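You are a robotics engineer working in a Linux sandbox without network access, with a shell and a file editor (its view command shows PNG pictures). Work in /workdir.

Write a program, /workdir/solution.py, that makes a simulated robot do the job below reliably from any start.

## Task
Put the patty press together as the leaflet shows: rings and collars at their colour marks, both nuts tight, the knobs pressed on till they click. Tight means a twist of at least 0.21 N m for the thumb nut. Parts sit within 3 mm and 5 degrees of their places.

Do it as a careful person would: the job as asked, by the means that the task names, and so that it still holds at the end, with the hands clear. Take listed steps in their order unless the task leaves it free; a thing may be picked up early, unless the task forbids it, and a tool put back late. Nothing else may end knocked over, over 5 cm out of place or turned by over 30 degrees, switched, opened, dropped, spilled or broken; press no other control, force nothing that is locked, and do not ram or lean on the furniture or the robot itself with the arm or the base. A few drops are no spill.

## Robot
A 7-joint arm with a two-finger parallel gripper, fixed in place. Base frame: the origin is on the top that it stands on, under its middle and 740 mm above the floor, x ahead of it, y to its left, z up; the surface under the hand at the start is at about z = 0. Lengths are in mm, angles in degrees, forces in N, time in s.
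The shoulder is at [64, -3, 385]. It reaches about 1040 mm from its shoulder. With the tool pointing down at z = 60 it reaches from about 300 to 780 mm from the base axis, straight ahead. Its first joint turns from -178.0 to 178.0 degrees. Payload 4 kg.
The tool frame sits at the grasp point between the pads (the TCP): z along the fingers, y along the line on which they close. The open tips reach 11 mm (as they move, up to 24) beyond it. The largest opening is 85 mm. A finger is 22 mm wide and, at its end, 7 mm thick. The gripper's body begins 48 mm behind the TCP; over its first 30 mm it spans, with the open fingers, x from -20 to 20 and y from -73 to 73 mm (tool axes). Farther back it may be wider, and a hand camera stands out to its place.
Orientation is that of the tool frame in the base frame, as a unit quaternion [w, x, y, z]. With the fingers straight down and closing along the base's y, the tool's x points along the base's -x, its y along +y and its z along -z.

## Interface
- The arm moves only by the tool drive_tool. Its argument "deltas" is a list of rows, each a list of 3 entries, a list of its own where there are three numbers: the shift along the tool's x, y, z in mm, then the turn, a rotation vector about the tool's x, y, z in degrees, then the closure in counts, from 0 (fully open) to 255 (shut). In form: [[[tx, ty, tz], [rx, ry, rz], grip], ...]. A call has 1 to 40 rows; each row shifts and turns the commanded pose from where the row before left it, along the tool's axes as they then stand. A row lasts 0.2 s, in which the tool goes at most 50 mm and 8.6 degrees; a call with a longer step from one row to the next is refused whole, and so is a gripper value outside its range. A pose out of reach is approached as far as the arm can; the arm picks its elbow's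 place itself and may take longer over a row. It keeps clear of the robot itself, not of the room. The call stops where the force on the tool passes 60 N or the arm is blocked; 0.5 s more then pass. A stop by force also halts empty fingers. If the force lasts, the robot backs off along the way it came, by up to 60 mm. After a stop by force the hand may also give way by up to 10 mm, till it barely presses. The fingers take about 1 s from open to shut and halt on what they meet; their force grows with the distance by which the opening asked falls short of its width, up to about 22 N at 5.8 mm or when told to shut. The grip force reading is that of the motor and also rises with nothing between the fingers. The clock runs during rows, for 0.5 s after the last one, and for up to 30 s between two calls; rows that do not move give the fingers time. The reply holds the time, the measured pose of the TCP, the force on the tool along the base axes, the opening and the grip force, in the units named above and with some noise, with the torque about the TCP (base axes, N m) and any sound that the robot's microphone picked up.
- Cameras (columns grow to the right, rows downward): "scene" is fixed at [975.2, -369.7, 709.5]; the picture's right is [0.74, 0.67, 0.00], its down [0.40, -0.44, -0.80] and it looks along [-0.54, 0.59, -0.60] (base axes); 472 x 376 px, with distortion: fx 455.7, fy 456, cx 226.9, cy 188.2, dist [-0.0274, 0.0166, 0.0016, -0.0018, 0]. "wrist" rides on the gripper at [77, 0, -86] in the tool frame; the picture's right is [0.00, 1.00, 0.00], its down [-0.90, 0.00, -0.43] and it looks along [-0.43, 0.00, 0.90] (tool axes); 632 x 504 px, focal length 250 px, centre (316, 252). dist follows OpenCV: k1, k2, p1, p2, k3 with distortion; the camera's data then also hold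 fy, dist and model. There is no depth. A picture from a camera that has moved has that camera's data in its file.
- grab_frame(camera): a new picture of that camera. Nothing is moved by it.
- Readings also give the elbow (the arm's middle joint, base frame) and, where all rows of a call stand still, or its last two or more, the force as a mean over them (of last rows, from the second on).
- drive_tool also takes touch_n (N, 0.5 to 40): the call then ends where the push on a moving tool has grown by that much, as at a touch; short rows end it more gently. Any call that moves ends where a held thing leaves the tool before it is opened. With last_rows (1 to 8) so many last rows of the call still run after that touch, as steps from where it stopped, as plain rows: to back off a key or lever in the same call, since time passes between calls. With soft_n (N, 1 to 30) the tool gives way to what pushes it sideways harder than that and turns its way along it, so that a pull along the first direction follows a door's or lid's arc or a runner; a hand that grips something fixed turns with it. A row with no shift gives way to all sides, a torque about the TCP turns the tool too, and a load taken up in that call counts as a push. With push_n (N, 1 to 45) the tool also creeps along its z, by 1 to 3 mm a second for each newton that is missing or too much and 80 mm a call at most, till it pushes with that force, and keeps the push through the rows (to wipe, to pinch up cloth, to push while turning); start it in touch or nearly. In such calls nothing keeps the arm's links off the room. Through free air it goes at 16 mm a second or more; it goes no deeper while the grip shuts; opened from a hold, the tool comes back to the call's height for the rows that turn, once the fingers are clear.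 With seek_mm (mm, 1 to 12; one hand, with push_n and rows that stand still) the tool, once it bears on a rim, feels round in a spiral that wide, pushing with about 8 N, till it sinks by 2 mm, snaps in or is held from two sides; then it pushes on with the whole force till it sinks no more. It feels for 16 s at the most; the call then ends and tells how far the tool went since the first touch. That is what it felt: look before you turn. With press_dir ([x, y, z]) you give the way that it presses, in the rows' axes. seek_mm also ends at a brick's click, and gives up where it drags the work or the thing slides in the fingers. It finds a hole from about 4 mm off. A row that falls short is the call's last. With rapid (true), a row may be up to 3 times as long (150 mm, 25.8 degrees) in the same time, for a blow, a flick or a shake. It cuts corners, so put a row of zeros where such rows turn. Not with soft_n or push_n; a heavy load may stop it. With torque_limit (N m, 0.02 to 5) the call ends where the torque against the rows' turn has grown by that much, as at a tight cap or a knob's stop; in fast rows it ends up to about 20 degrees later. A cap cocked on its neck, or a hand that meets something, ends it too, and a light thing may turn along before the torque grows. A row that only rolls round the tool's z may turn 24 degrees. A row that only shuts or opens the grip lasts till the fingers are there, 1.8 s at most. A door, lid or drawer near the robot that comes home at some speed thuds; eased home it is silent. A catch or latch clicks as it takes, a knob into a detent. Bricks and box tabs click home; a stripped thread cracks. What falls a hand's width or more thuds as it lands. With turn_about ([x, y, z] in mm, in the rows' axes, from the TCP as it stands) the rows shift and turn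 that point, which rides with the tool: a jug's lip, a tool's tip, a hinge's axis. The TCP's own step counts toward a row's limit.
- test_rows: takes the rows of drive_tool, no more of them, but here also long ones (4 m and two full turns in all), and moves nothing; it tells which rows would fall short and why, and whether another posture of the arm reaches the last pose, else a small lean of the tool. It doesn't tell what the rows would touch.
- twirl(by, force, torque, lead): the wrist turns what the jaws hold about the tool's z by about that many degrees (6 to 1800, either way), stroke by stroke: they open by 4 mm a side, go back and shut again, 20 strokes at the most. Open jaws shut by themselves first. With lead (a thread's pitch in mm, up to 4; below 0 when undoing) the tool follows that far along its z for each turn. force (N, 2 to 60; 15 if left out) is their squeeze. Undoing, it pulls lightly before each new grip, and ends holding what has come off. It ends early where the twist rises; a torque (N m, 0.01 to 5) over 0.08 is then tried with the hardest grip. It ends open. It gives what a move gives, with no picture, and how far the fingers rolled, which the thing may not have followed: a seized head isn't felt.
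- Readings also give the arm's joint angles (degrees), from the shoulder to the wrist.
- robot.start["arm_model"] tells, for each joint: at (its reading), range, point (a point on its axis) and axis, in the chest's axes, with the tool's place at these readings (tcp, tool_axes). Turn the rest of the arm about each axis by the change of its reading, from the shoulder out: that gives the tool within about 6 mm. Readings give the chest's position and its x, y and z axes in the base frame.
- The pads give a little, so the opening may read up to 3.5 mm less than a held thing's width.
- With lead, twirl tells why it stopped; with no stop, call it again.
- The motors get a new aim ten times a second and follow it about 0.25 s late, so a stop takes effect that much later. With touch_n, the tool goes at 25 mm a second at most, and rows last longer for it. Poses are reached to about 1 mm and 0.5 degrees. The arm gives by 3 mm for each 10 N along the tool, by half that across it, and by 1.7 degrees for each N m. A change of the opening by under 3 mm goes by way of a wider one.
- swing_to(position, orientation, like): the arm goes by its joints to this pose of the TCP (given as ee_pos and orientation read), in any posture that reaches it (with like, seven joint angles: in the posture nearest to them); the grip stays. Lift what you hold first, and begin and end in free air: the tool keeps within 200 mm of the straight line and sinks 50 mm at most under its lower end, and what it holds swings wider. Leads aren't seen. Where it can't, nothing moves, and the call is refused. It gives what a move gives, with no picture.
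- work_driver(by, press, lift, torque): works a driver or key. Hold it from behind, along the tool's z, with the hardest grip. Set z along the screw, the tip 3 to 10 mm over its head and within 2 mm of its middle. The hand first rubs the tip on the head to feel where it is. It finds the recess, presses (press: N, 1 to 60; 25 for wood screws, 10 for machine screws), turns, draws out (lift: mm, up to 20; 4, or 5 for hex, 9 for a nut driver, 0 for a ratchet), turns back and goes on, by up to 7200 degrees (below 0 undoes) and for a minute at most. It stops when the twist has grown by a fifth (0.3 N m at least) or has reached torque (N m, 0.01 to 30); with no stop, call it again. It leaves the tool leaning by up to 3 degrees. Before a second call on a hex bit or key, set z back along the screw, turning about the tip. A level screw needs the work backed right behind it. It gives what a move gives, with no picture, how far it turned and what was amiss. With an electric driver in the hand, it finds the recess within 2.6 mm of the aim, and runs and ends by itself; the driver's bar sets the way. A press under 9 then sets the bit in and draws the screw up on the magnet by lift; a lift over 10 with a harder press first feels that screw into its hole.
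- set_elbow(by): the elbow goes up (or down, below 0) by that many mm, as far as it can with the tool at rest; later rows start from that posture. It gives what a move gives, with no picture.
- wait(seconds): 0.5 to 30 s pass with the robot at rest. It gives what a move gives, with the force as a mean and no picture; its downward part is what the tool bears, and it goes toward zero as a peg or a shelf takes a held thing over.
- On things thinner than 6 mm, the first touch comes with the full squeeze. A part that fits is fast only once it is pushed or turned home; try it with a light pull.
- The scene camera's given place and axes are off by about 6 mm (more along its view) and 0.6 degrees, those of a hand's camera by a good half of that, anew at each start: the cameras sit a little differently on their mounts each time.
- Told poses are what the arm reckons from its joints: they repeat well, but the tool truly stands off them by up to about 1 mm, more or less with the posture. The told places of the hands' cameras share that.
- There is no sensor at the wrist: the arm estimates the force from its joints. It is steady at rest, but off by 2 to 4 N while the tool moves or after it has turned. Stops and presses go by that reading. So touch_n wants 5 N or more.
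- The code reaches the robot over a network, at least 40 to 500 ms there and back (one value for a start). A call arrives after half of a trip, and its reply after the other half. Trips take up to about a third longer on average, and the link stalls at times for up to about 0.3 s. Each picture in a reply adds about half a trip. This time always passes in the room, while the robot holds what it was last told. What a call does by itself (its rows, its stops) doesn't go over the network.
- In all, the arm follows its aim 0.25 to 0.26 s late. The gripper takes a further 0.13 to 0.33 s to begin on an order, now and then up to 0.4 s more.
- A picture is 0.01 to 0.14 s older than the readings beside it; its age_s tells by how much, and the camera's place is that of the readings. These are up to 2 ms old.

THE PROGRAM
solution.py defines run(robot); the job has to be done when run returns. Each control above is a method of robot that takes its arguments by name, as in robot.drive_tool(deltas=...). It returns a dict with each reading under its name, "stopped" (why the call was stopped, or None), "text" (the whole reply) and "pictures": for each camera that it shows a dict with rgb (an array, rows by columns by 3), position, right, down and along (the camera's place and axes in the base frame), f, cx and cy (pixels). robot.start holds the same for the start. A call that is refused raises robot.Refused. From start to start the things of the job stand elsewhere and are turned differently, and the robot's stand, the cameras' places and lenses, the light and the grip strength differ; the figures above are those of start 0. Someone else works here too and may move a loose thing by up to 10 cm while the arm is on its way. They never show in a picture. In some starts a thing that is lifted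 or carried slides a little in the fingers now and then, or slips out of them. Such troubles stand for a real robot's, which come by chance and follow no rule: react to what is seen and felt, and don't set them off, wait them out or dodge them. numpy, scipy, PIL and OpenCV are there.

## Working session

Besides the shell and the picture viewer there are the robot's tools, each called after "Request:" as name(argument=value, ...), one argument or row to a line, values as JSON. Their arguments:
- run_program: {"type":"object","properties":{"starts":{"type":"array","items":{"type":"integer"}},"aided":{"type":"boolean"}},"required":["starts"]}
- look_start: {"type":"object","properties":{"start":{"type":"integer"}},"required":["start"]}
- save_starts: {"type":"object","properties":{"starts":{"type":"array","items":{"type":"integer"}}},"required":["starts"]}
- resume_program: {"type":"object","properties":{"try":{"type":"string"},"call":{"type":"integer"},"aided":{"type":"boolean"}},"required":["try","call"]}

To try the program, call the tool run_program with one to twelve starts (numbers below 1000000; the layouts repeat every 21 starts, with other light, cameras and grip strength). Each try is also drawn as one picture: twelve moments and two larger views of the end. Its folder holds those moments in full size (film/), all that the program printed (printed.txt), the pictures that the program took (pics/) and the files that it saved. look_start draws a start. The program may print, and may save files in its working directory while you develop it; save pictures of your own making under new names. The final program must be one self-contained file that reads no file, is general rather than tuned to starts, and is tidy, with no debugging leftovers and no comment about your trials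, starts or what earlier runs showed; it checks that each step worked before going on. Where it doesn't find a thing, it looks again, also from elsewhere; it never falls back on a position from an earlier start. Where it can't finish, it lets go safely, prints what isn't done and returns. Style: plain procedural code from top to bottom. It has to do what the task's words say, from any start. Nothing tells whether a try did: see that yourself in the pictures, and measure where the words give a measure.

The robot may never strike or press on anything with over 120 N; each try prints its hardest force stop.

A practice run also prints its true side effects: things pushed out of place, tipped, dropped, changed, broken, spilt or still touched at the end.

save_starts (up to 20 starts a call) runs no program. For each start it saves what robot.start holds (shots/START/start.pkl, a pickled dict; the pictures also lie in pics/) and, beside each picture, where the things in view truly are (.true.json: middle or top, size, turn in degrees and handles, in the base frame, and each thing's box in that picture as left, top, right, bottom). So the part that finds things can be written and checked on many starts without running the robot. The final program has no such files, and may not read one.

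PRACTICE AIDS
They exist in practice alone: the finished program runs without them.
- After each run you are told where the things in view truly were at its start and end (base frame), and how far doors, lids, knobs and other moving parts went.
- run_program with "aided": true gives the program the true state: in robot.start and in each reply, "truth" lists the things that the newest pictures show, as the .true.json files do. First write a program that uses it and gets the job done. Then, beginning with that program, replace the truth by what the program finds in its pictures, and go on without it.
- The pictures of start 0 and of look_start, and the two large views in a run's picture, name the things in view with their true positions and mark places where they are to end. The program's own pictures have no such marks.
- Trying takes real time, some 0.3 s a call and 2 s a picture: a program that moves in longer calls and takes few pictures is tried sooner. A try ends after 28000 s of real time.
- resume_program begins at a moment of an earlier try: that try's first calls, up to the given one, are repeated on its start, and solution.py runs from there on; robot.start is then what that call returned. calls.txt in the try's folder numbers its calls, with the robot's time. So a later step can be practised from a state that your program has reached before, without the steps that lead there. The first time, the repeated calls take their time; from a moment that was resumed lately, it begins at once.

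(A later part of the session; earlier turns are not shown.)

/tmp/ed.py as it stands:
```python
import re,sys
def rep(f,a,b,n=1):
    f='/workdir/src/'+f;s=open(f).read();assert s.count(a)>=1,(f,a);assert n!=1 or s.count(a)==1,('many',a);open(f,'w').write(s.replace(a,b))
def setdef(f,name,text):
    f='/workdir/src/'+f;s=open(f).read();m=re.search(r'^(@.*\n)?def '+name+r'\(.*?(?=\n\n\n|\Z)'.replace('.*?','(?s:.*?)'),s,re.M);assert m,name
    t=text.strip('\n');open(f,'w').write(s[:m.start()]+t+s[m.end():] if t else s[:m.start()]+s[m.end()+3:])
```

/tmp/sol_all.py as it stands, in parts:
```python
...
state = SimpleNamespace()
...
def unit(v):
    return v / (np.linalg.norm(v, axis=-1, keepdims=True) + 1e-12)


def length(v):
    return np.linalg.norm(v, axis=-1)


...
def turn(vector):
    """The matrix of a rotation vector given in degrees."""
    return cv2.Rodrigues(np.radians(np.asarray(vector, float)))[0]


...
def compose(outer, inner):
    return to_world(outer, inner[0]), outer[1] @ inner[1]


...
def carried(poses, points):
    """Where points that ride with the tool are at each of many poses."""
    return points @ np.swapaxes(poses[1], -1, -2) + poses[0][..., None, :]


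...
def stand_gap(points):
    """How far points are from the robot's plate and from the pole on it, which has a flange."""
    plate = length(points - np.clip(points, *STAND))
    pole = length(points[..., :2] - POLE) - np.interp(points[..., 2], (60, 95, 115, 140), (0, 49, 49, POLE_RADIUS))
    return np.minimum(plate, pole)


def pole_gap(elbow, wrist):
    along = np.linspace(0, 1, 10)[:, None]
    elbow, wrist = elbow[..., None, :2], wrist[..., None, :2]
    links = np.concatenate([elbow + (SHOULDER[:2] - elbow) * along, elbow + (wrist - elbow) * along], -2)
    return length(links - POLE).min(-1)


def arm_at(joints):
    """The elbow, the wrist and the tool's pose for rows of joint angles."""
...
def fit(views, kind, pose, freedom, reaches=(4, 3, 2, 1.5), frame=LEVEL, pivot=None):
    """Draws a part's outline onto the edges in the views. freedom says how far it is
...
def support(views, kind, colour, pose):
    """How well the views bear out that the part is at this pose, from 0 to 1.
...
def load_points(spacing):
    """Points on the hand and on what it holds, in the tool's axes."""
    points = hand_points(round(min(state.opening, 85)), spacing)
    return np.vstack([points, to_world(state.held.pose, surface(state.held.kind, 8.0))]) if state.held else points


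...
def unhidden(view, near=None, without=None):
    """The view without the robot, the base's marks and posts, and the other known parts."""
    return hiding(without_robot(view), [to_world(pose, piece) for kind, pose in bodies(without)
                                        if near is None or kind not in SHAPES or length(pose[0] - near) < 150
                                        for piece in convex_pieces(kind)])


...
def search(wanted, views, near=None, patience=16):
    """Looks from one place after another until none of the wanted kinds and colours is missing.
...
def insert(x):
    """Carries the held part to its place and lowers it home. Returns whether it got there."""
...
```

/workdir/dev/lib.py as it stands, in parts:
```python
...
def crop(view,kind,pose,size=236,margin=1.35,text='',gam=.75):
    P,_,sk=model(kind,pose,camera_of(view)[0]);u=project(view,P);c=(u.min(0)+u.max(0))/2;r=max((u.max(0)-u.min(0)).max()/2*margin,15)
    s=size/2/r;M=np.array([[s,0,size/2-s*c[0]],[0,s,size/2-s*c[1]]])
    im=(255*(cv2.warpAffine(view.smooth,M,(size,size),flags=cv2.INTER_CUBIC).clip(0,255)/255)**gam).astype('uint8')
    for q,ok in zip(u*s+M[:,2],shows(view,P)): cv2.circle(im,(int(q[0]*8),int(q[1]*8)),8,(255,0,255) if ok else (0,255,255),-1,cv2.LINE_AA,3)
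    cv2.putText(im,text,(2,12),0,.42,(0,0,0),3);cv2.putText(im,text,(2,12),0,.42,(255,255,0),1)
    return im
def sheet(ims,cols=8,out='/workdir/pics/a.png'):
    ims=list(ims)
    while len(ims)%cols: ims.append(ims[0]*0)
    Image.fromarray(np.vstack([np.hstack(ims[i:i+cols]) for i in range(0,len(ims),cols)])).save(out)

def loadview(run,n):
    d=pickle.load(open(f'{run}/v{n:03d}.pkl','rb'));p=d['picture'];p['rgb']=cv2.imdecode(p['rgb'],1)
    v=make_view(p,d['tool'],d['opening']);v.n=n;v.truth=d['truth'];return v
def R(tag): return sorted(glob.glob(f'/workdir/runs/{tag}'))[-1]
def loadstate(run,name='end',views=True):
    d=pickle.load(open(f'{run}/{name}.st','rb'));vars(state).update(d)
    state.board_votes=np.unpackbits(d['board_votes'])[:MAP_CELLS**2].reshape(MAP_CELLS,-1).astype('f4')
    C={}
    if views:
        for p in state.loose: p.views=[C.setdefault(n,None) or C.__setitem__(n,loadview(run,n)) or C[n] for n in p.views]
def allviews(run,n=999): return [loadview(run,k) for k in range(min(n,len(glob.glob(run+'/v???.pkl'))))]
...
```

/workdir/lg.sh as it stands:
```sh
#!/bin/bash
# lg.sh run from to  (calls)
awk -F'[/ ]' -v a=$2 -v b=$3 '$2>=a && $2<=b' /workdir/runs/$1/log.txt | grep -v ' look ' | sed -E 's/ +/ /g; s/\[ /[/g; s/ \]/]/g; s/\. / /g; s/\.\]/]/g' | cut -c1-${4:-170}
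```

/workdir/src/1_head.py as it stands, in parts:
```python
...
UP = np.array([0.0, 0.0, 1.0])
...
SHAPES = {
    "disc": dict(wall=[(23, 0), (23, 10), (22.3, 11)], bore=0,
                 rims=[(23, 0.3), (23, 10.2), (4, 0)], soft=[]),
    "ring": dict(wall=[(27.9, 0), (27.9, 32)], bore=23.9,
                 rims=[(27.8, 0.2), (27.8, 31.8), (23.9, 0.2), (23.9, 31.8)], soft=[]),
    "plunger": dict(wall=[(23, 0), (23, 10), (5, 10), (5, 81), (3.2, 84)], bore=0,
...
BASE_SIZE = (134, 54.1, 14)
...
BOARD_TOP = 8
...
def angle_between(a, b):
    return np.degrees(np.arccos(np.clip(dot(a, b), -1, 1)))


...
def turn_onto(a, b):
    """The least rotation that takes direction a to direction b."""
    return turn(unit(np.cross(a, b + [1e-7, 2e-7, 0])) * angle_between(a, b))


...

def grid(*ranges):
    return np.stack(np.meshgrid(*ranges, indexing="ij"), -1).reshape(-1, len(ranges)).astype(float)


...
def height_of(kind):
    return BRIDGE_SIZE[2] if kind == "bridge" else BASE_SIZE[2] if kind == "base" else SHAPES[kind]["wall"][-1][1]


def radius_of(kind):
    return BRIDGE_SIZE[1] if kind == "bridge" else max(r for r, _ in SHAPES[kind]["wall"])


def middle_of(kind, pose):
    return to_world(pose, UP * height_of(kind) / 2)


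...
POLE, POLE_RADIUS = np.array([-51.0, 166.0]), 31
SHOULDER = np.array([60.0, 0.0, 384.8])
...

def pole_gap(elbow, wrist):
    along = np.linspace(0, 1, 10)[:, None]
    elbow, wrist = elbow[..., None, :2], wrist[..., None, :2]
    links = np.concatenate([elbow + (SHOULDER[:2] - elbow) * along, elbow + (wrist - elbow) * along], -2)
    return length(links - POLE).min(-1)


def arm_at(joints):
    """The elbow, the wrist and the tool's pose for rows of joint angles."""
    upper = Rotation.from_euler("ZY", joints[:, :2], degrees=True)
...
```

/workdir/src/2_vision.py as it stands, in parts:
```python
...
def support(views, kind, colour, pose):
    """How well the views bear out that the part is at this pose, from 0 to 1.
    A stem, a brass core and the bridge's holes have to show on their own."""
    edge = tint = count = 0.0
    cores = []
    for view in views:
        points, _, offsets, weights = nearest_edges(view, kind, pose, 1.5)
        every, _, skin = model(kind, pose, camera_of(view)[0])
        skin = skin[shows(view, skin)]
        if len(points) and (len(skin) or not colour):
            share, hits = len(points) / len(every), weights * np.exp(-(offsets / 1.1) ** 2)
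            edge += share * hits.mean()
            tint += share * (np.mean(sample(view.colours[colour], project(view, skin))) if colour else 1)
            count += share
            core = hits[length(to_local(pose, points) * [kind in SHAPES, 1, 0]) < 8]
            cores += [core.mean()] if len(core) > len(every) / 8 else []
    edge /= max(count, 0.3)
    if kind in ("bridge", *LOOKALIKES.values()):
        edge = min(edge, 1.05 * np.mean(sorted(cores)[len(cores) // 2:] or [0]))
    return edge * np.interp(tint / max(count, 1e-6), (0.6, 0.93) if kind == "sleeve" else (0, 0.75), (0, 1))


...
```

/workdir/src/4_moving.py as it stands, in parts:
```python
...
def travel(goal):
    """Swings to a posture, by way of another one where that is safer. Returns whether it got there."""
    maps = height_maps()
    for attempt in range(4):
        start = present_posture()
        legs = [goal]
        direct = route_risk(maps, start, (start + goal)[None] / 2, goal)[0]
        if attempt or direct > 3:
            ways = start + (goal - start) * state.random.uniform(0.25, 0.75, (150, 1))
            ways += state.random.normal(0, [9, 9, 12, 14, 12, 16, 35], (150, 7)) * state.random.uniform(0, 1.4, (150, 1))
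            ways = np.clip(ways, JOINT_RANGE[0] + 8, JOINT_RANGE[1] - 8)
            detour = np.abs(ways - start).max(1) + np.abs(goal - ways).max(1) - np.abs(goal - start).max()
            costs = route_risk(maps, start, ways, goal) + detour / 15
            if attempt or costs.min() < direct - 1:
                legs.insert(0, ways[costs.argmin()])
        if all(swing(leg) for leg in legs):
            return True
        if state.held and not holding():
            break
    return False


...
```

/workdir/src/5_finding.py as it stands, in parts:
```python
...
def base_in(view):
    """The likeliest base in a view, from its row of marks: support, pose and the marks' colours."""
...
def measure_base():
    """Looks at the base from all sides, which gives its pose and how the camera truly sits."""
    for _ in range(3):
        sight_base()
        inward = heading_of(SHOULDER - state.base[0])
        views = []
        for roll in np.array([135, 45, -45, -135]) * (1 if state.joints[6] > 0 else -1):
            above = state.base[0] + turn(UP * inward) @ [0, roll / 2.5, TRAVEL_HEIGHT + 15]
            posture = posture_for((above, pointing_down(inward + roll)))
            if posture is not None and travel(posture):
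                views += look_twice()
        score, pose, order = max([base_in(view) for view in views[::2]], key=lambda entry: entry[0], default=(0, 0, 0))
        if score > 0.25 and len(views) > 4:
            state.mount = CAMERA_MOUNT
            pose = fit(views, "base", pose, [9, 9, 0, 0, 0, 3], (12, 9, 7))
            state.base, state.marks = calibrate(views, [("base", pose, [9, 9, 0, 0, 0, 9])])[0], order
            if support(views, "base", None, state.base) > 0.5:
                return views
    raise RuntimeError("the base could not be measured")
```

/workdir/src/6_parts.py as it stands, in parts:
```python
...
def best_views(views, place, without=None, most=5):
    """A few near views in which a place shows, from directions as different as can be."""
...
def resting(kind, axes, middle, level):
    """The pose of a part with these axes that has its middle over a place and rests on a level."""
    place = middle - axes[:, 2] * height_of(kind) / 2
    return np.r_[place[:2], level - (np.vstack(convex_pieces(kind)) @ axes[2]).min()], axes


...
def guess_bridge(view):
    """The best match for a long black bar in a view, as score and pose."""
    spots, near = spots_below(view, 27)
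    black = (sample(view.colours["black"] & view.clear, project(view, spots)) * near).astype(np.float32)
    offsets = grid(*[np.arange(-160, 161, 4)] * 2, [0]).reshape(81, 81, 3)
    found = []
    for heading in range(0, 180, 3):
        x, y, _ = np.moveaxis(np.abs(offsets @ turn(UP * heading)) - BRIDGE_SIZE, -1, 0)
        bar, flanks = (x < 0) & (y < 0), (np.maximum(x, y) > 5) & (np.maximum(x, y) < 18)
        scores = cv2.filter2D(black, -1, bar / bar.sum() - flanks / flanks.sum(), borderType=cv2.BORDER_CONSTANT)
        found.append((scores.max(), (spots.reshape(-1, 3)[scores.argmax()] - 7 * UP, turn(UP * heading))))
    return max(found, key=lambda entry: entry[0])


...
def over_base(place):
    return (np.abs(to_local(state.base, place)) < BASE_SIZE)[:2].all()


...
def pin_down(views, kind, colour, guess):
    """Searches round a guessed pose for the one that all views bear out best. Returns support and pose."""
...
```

View /workdir/pics/a.png

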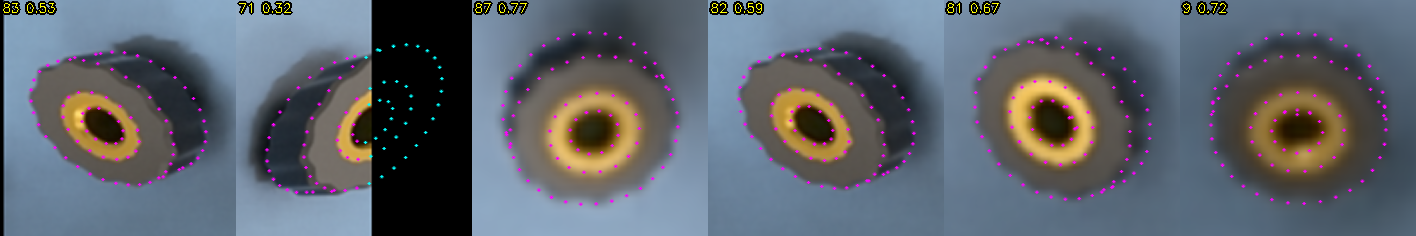

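```bash
cd /workdir && grep -n -A1 -B1 'sight.*bridge' runs/017_start6/log.txt | grep -E 'look|sight' | head -8; grep -B1 -E '(sight|held|fitted).*bridge' runs/017_start{0,2,10}/log.txt | cut -c 10-110 | grep -v '^$'; grep -m1 'PUT bridge' runs/017_start6/log.txt
```

```text
451-514/295   look 102
452:514/295 sight True bridge [675.  324.9  20. ] t0.0 s0.62 d [-0.2  0.   0.1]
454-516/297   look 103
455:516/297 sight False bridge [675.3 324.6  20.1] t0.0 s0.34 d [ 0.4 -0.4  0.1]
466-524/304   look 106
467:524/304 sight True bridge [675.1 324.9  19.9] t0.0 s0.68 d [ 0.1 -0.1 -0. ]
469-526/306   look 107
470:526/306 sight False bridge [675.2 324.5  20.2] t0.0 s0.30 d [ 0.1 -0.4  0.3]
start0/log.txt-397/225   look 81
start0/log.txt:397/225 sight True bridge [724.5 274.8  19.7] t0.0 s0.64 d [ 0.3  0.2 -0.3]
start0/log.txt-400/227   look 82
start0/log.txt:400/227 sight True bridge [724.5 274.6  19.9] t0.0 s0.46 d [-0.  -0.2  0.1]
start0/log.txt-411/233   look 84
start0/log.txt:411/233 held True bridge [-0.2  0.2 24.2] t179.8 s0.49 was 0.49 d [-0.  0.  0.]
start0/log.txt-412/235   look 85
start0/log.txt:412/235 held True bridge [-0.2  0.2 24.2] t179.8 s0.49 was 0.49 d [ 0. -0.  0.]
start0/log.txt-421/240 base True d [-0.7  0.1] 0.02
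start0/log.txt:421/240 fitted True bridge [ 0.3  0.5 72. ] t0.0 s0.51
start2/log.txt-379/231   look 85
start2/log.txt:379/231 sight True bridge [ 741.8 -282.1   18.8] t0.0 s0.60 d [-0.  -0.4 -0.2]
start2/log.txt-381/233   look 86
start2/log.txt:381/233 sight True bridge [ 742.1 -282.    18.6] t0.0 s0.50 d [ 0.3  0.2 -0.2]
start2/log.txt-392/239   look 88
start2/log.txt:392/239 held True bridge [-0.9  0.  23. ] t173.1 s0.46 was 0.46 d [-0.3  0.  -0. ]
start2/log.txt-394/241   look 89
start2/log.txt:394/241 held True bridge [-1.   0.1 23. ] t173.1 s0.46 was 0.46 d [-0.1  0.  -0. ]
start2/log.txt-403/246 base True d [-0.1  0.4] 0.04
start2/log.txt:403/246 fitted True bridge [ 0.9  0.2 72. ] t0.0 s0.41
start10/log.txt-394/233   look 83
start10/log.txt:394/233 sight True bridge [725.1 324.2  20.4] t0.0 s0.75 d [ 0.3 -0.1 -0.3]
start10/log.txt-396/235   look 84
start10/log.txt:396/235 sight True bridge [725.7 324.5  20.1] t0.0 s0.42 d [ 0.5  0.3 -0.3]
start10/log.txt-407/241   look 86
start10/log.txt:407/241 held True bridge [-0.5  0.2 23.3] t173.1 s0.63 was 0.63 d [ 0.1  0.  -0. ]
start10/log.txt-408/243   look 87
start10/log.txt:408/243 held True bridge [-0.7  0.2 23.3] t173.1 s0.63 was 0.63 d [-0.2  0.  -0. ]
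start10/log.txt-417/248 base True d [-0.1 -0.2] 0.03
start10/log.txt:417/248 fitted True bridge [ 0.5 -0.  72. ] t0.0 s0.50
508/293 == PUT bridge black 0 cpu 88
```

```bash
cd /workdir && cat > /tmp/a.py <<'E'
import sys;sys.path.insert(0,'/workdir/dev')
from lib import *
import lib
run=R('017_start6');loadstate(run,'c293')
p=[p for p in state.loose if p.kind=='bridge'][0]
v=loadview(run,103);v=unhidden(v,p.pose[0],p)
q=fit([v],'bridge',p.pose,[2,2,0,0,0,1])
a=crop(v,'bridge',q,size=700,margin=1.05)
run=R('017_start0');loadstate(run,'c223')
p=[p for p in state.loose if p.kind=='bridge'][0]
v=loadview(run,82);v=unhidden(v,p.pose[0],p)
q=fit([v],'bridge',p.pose,[2,2,0,0,0,1])
sheet([a,crop(v,'bridge',q,size=700,margin=1.05)],2)
E
python /tmp/a.py
```

```text
(no output)
```

View /workdir/pics/a.png

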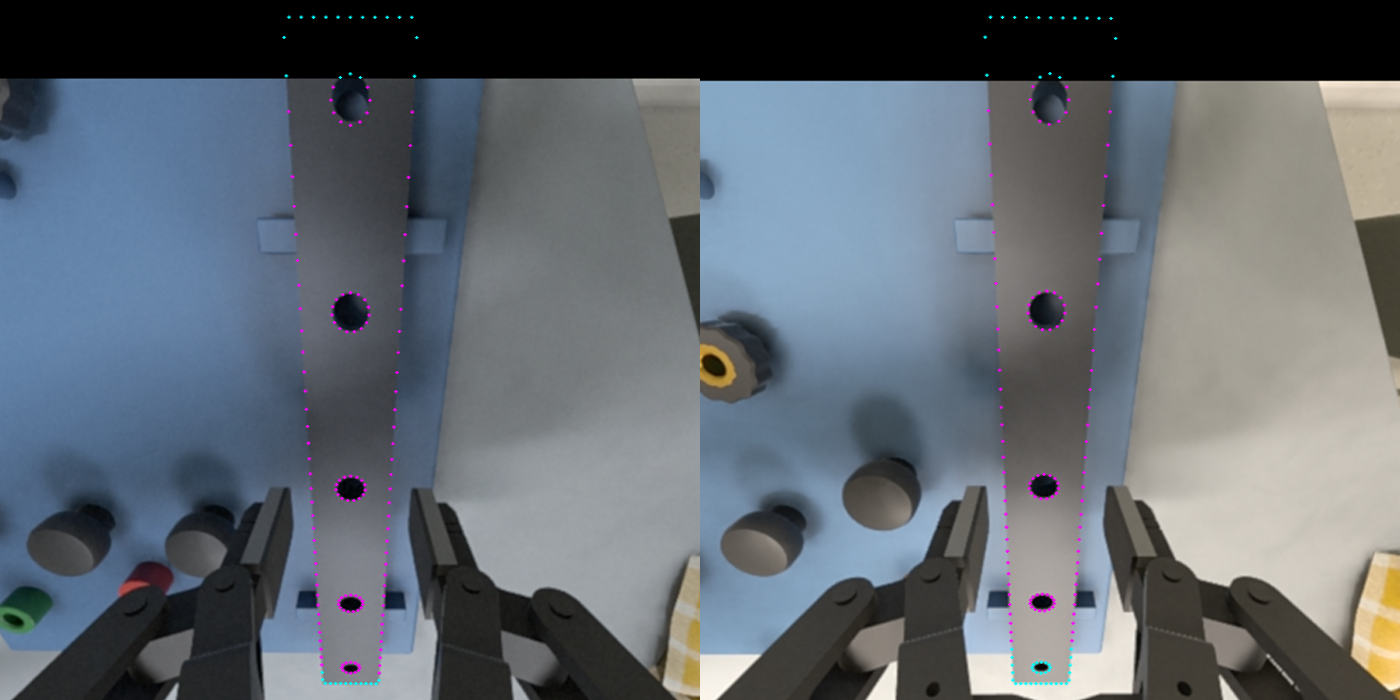

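```bash
cd /workdir && cat > /tmp/a.py <<'E'
import sys,re;sys.path.insert(0,'/workdir/dev')
from lib import *
import lib
run=R('017_start6');loadstate(run,'c293')
p=[p for p in state.loose if p.kind=='bridge'][0]
v=loadview(run,103);v=unhidden(v,p.pose[0],p)
q=fit([v],'bridge',p.pose,[2,2,0,0,0,1]);print(support([v],'bridge',None,q),support([v],'bridge','black',q))
for s in (0,2,6,10):
    run=R(f'017_start{s}');loadstate(run,'end',False);out={};seen=0
    for l in open(run+'/log.txt'):
        if ' look ' in l: n=int(l.split()[-1])
        if 'pick' in l: seen=0
        m=re.search(r'held True (\w+) \[(.*?)\] t(\S+) .* d \[(.*?)\]',l)
        if m and not seen:
            seen=1
            if float(m[3])<176: continue
            k=m[1];pos=np.array(m[2].split(),float)-np.array(m[4].split(),float);r=[]
            for j in (n-1,n):
                v=loadview(run,j);P=compose(v.tool,(pos,turn([180,0,0])))
                a=fit([v],k,P,[2,.5,0,0,0,0],frame=v.tool[1]);b=fit([v],k,a,[9,.5,9,0,0,0],frame=v.tool[1])
                r.append('%.1f %.2f>%.2f'%(((b[0]-a[0])@v.tool[1])[2],support([v],k,None,a),support([v],k,None,b)))
            out.setdefault(k,[]).append(', '.join(r))
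    for k in out: print(s,k,' | '.join(out[k]))
E
python /tmp/a.py
```

```text
0.6172133080580035 0.3428962822544463
0 disc -0.6 0.75>0.76, -0.6 0.75>0.78 | -0.6 0.75>0.75, -0.1 0.74>0.74
0 plunger -0.6 0.58>0.63, -1.1 0.56>0.55 | -0.9 0.65>0.68, -1.3 0.58>0.60 | -1.2 0.58>0.55, -1.2 0.55>0.56
0 sleeve 1.9 0.65>0.70, 1.8 0.63>0.70
0 bridge -0.6 0.64>0.67, -0.2 0.75>0.76
0 nut 0.2 0.62>0.62, 0.9 0.56>0.58
2 disc 0.3 0.69>0.69, 1.2 0.56>0.62 | -0.5 0.65>0.67, 0.1 0.62>0.62 | -0.9 0.61>0.65, -0.0 0.59>0.61
2 ring 0.6 0.55>0.56, 0.6 0.42>0.46
2 plunger 0.6 0.45>0.50, 1.1 0.44>0.47 | -0.0 0.60>0.60, -1.0 0.64>0.68
2 sleeve 2.9 0.46>0.50, 2.1 0.57>0.66 | 0.7 0.61>0.61, 1.3 0.65>0.70
2 nut 1.9 0.50>0.48, 2.2 0.42>0.46 | 2.3 0.49>0.50, 2.0 0.47>0.50
2 collar 1.0 0.55>0.55, 2.1 0.42>0.48 | 0.9 0.64>0.65, 2.9 0.49>0.59 | 0.9 0.49>0.50, 3.1 0.49>0.53
2 knob -1.2 0.62>0.63, -1.3 0.58>0.63 | -1.7 0.59>0.62, -0.3 0.75>0.76 | -1.8 0.58>0.63, -0.8 0.69>0.71
6 disc -0.5 0.79>0.81, -0.3 0.68>0.70 | -0.6 0.66>0.67, 0.6 0.65>0.67
6 ring -0.2 0.60>0.61, -0.3 0.52>0.53
6 plunger -0.6 0.65>0.67, -0.3 0.64>0.67 | -0.8 0.63>0.66, -1.0 0.53>0.50 | -1.3 0.46>0.48, -0.4 0.60>0.58
6 sleeve 0.4 0.68>0.68, 1.2 0.58>0.67
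10 disc 0.3 0.80>0.81, 0.1 0.79>0.79 | 0.2 0.73>0.74, 0.1 0.69>0.69 | -0.1 0.71>0.71, 0.0 0.73>0.72
10 ring 0.3 0.59>0.61, 0.3 0.59>0.60 | -0.4 0.60>0.60, -0.2 0.57>0.57
10 plunger 1.1 0.59>0.57, -1.0 0.61>0.62 | 1.2 0.57>0.61, -1.9 0.38>0.47 | -0.9 0.50>0.49, -0.8 0.55>0.51
10 sleeve 1.2 0.68>0.73, 1.0 0.72>0.76 | 0.9 0.60>0.61, 0.8 0.67>0.66
10 nut -0.6 0.56>0.55, 0.6 0.54>0.55 | 1.2 0.52>0.50, -0.3 0.56>0.56
10 collar -4.7 0.44>0.49, 1.1 0.57>0.59 | 0.7 0.59>0.61, 0.9 0.62>0.65 | 0.9 0.51>0.54, 1.1 0.65>0.68
10 knob -1.8 0.57>0.70, -2.0 0.59>0.80 | -1.7 0.58>0.70, -2.2 0.56>0.65 | -2.2 0.50>0.69, -2.1 0.57>0.79
```

```bash
cd /workdir && cat > /tmp/a.py <<'E'
import sys,re;sys.path.insert(0,'/workdir/dev')
from lib import *
import lib
state.opening=70;state.held=None
def gaps(a,b):
    J=a+(b-a)*np.linspace(0,1,30)[:,None];e,w,P=arm_at(J)
    g=pole_gap(e,w);h=stand_gap(carried(P,load_points(12.0))).min(-1)
    st=P[0][0]+(P[0][-1]-P[0][0])*np.linspace(0,1,30)[:,None]
    d=unit(st[-1]-st[0]);r=P[0]-st[0];off=length(r-np.outer(np.clip(r@d,0,length(st[-1]-st[0])),d))
    return 'pole %d/%d/%d hand %d/%d/%d off %d sink %d'%(g[0],g.min(),g[-1],h[0],h.min(),h[-1],off.max(),st[:,2].min()-P[0][:,2].min()),g.min(),h.min()
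ok=[]
for f in sorted(glob.glob('/workdir/runs/01[5-9]*/log.txt')):
    cur=None
    for l in open(f):
        m=re.search(r'swing \[.*?\] \[(.*?)\]',l)
        if m:
            n=np.array(m[1].split(),float)
            if cur is not None: ok.append(gaps(cur,n)[1:])
            cur=n
        if 'REFUSED' in l:
            like=np.array(eval(l[l.index("'like': ")+8:].strip()[:-1]))
            print(f.split('/')[3],l.split()[0],None if cur is None else cur.astype(int),like.round().astype(int),cur is not None and gaps(cur,like)[0])
ok=np.array(ok);print(len(ok),np.sort(ok[:,0])[:12].round(),np.sort(ok[:,1])[:12].round())
E
python /tmp/a.py | sed -E 's/ +/ /g' | awk '!s[$0]++' | cut -c1-150 | tail -32; grep -h -m1 REFUSED runs/017*/log.txt | cut -c1-420 | head -1
```

```text
016_start14 46/23 [ 45 41 -1 72 8 71 -68] [ 86 23 0 116 -2 46 -76] pole 196/121/121 hand 377/128/128 off 56 sink 0
016_start14 49/24 [ 76 28 1 105 1 54 -76] [ 86 23 0 116 -2 46 -76] pole 147/121/121 hand 171/128/128 off 3 sink 0
016_start14 49/24 [ 76 28 1 105 1 54 -76] [ 83 24 0 113 -1 48 -77] pole 147/130/130 hand 171/151/151 off 1 sink 0
016_start14 49/24 [ 76 28 1 105 1 54 -76] [ 83 25 0 113 -1 48 -76] pole 147/129/129 hand 171/147/147 off 2 sink 0
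017_start10 46/22 [ 67 43 28 91 8 59 -104] [ 90 11 0 136 15 18 -52] pole 167/111/111 hand 294/62/62 off 47 sink 5
017_start10 149/81 [ 52 37 -37 136 -72 -29 -30] [ 46 42 0 92 0 46 -78] pole 189/189/195 hand 108/108/280 off 117 sink 0
017_start6 50/22 [ 43 44 30 88 -32 50 -156] [ 87 21 0 130 -22 25 -115] pole 197/119/119 hand 370/78/78 off 93 sink 4
017_start6 56/23 [ 67 32 13 110 -24 36 -139] [ 87 21 0 130 -22 25 -115] pole 167/119/119 hand 205/78/78 off 21 sink 0
017_start6 57/24 [ 76 29 14 116 -27 35 -129] [ 87 21 0 130 -22 25 -115] pole 147/119/119 hand 179/78/78 off 9 sink 0
017_start6 57/24 [ 76 29 14 116 -27 35 -129] [ 85 23 5 126 -25 28 -118] pole 147/125/125 hand 179/120/120 off 5 sink 0
017_start6 145/65 [ 69 52 -72 129 -74 -31 12] [ 55 28 0 124 0 28 70] pole 126/126/186 hand 43/43/120 off 110 sink 18
017_start6 145/65 [ 69 52 -72 129 -74 -31 12] [ 59 34 -22 126 -23 10 49] pole 126/126/180 hand 43/43/157 off 54 sink 0
017_start6 145/65 [ 69 52 -72 129 -74 -31 12] [ 59 34 -21 127 -24 10 54] pole 126/126/181 hand 43/43/154 off 54 sink 0
017_start6 145/65 [ 69 52 -72 129 -74 -31 12] [ 63 40 -42 130 -45 -6 38] pole 126/126/174 hand 43/43/87 off 18 sink 0
453 [101. 101. 102. 102. 111. 111. 112. 112. 113. 113. 113. 113.] [28. 32. 32. 34. 34. 34. 36. 36. 36. 36. 36. 41.]
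46/22   REFUSED swing_to it found no way there; nothing moved {'position': [84.98513749029924, 332.8111997560881, 237.42921111260233], 'orientation': [-0.1057984782628676, 0.8928210983793518, 0.42755846174620205, 0.09418561501190456], 'like': [89.78558936782015, 10.721522826488279, -4.88286200495783e-17, 136.3007748419251, 14.518925230903154, 17.815625671068027, -51.85093867976919]}
```

```bash
cd /workdir && cat > /tmp/b.py <<'E'
import sys,re;sys.path.insert(0,'/workdir/dev')
from lib import *
S=set()
for f in sorted(glob.glob('/workdir/runs/01[1-9]*/log.txt')):
    for l in open(f):
        m=re.search(r'swing \[.*?\] \[(.*?)\]',l)
        if m:
            n=np.array(m[1].split(),float)
            if len(n)==7 and n[0]>=80: S.add(tuple(n.astype(int)))
for n in sorted(S)[-14:]:
    e,w,P=arm_at(np.array([n],float));print(np.array(n),e[0].round(),int(pole_gap(e,e)[0]),int(pole_gap(e,w)[0]))
E
python /tmp/b.py; ./lg.sh 017_start10 72 84 150; ./lg.sh 017_start6 63 70 130
```

```text
[ 86  43 -64 119  46  48  20] [ 80. 286. 693.] 122 121
[  86   53  -67  115 -120  -57   -4] [ 83. 335. 638.] 122 122
[  87   38  -30   95   23   54 -127] [ 74. 259. 716.] 120 120
[ 88  11  -2 136  15  18 -52] [ 63.  80. 798.] 142 113
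[  88   42  -47  108   17   56 -111] [ 70. 281. 698.] 116 116
[ 88  54 -65  88  51  71 157] [ 72. 340. 632.] 117 117
[  88   58  -74  116   65   63 -122] [ 72. 357. 608.] 116 116
[  88   64  -82  119 -110  -71  -22] [ 73. 378. 569.] 116 116
[  89   32  -35  113   -6   49 -120] [ 64. 223. 742.] 114 114
[  89   39  -48  112   24   45 -158] [ 65. 265. 712.] 114 114
[ 89  56 -67 110  29  63 104] [ 66. 349. 620.] 114 114
[  90   33    1  106   48   35 -130] [ 60. 229. 738.] 111 111
[ 90  62 -70 109  48  79 -47] [ 60. 372. 582.] 111 111
[  93   47  -71  116   47   48 -141] [ 44. 307. 672.] 102 102
132/72 swing [-7 526 235] [47 43 -46 118 -57 5 -12] dq 2 w 58.1
136/73 swing [-174 310 170] [86 53 -67 115 -120 -57 -4] dq 2 w 58.1
136/74 sight True disc [-174.5 310.4 0] t0.0 s0.76 d [-0.3 0.2 -0]
139/75 drive [-174.3 309.6 43.1] F [-1.2 1.6 -1.4] w 58.1 j [93 -19] 
139/76 sight True disc [-174.7 310.3 -0] t0.0 s0.79 d [-0.2 -0.1 -0]
141/77 drive [-174.3 310.1 25.4] F [0.7 -2.1 1.5] w 58.1 j [94 -21] 
143/78 drive [-174.2 310.1 25.6] F [0.4 -0.7 1.8] w 45.9 j [94 -21] 
145/80 drive [-174.2 309.8 171.6] F [0.1 -2.2 -1.6] w 45.9 j [86 -5] 
149/81 swing [160 378 152] [52 37 -37 136 -72 -29 -30] dq 2 w 45.9
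149/81 REFUSED swing_to it found no way there; nothing moved {'position': [414.70643468558313, 364.59485241242925, 170.59912036028743], 'orientation':
154/82 swing [154 460 159] [52 38 -19 118 -36 14 -47] dq 2 w 45.9
157/83 swing [415 364 171] [46 42 1 92 -1 46 -77] dq 0 w 45.9
157/84 held True disc [-0.7 0.2 25.6] t179.8 s0.70 was 0.70 d [-0.1 -0 -0]
157/84 base True d [0.1 0.1] 0.07
142/64 drive [-192.9 260.3 170.3] F [0.3 0.6 0] w 46.4 j [88 -22] 
145/65 swing [-226 368 217] [69 52 -72 129 -74 -31 12] dq 2 w 46.4
145/65 REFUSED swing_to it found no way there; nothing moved {'position': [258.0611293562261, 280.6285277134185, 170.0009988813185
145/65 REFUSED swing_to it found no way there; nothing moved {'position': [82.16542793675298, 409.17042268757814, 154.556712710054
145/65 REFUSED swing_to it found no way there; nothing moved {'position': [85.03604642673749, 405.5892104199593, 154.3361622035720
145/65 REFUSED swing_to it found no way there; nothing moved {'position': [-76.66582390856149, 420.80514923358595, 170.55332428050
145/65 !! travelfail
145/65 !! insertfail
145/65 foot [-237.8 374.8 196.3] 34.8
151/66 swing [-6 417 204] [50 35 -50 135 -51 -13 35] dq 1 w 46.4
156/67 swing [420 110 170] [15 30 -2 118 2 32 80] dq 2 w 46.4
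158/68 drive [419.9 109.9 42.6] F [0.2 -1.1 -1] w 46.4 j [16 78] 
161/69 drive [419.6 109.9 25.1] F [0.7 0.8 1.9] w 46.4 j [16 78] stopped in row 11: the force on the tool changed by as much as wa
162/70 drive [419.6 109.9 25.1] F [0.7 0.6 1.3] w 58.0 j [16 78] 
162/70 !! setdown True
```

```bash
cd /workdir && cat > /tmp/e.py <<'E'
import sys;sys.path.insert(0,'/workdir/dev')
from ed import *
setdef('1_head.py','pole_gap','''
def pole_gap(elbow, wrist):
    """How far the arm's middle line is from the pole. The elbow is bulkier than the links."""
    along = np.linspace(0, 1, 10)[:, None]
    elbow, wrist = elbow[..., None, :2], wrist[..., None, :2]
    links = np.concatenate([elbow + (SHOULDER[:2] - elbow) * along, elbow + (wrist - elbow) * along], -2)
    gaps = length(links - POLE)
    return np.minimum(gaps.min(-1), gaps[..., 0] - 44)
''')
rep('2_vision.py','(0.6, 0.93) if kind','(0.8, 0.98) if kind')
rep('4_moving.py','for attempt in range(4):','for attempt in range(12):')
rep('4_moving.py','+ detour / 15\n','+ detour / 15 + state.random.uniform(0, 3 * attempt, 150)\n')
setdef('6_parts.py','settle','''
def settle(views, kind, colour, guess):
    """Fits a loose part, and stands it flat on table, board or base where the views allow that.
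    Returns support and pose."""
    free = fit(views, kind, guess, [4, 4, 4] + ([2, 2, 4] if kind == "bridge" else [12, 12, 12]), (4, 3, 3, 2, 1.5))
    flats = []
    for pose in (guess, free):
        vertical = UP * np.sign(pose[1][2, 2])
        tilt = angle_between(pose[1][:, 2], vertical)
        if tilt < (np.degrees(BOARD_TOP * 0.42 / radius_of(kind)) if kind in SHAPES else 1.5):
            middle, axes = middle_of(kind, pose), turn_onto(pose[1][:, 2], vertical) @ pose[1]
            low = max(middle[2] - height_of(kind) / 2, 0)
            levels = [z for z in (0, BOARD_TOP, BASE_SIZE[2]) if abs(z - low) < 5.5 and (z < 14 or over_base(middle))]
            flats += [fit(views, kind, resting(kind, axes, middle, z), [4, 4, 0 if levels else 4, 0, 0, 4], (3, 2, 1.5))
                      for z in levels or [low]]
    score = support(views, kind, colour, free)
    flat = best_of([(support(views, kind, colour, flat), flat) for flat in flats] + [(0.0, free)])
    return flat if flat[0] > (0.8 if tilt < 7 else 0.9) * score else (score, free)
''')
rep('1_head.py','def grid(*ranges):','''def best_of(entries):
    """The entry with the highest score, which is its first item."""
    return max(entries, key=lambda entry: entry[0])


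def grid(*ranges):''')
import re,glob
for f in glob.glob('/workdir/src/[2-9]*.py'):
    s=open(f).read();s=s.replace('max(found, key=lambda entry: entry[0])','best_of(found)');open(f,'w').write(s)
rep('5_finding.py','max([base_in(view) for view in views[::2]], key=lambda entry: entry[0], default=(0, 0, 0))','best_of([base_in(view) for view in views[::2]] + [(0.0, None, None)])')
E
python /tmp/e.py; cat > /tmp/a.py <<'E'
import sys;sys.path.insert(0,'/workdir/dev')
from lib import *
import lib
run=R('017_start0');loadstate(run,'c30')
p=[p for p in state.loose if p.kind=='nut'][1]
B=best_views(allviews(run,11),middle_of('nut',p.pose),p);print([v.n for v in B])
S=settle
def s2(*a):
    r=S(*a);print(a[3][0],angle_between(a[3][1][:,2],UP).round(),'->',round(r[0],2),r[1][0],angle_between(r[1][1][:,2],UP).round());return r
lib.settle=s2
s,q=pin_down(B,'nut','black',p.pose)
E
python /tmp/a.py
```

```text
[9, 1, 0, 10, 2]
[602.94 321.56  26.36] 166.0 -> 0.69 [603.04 322.21  25.04] 168.0
[603.27 321.98   8.  ] 0.0 -> 0.74 [603.17 322.45   8.  ] 0.0
```

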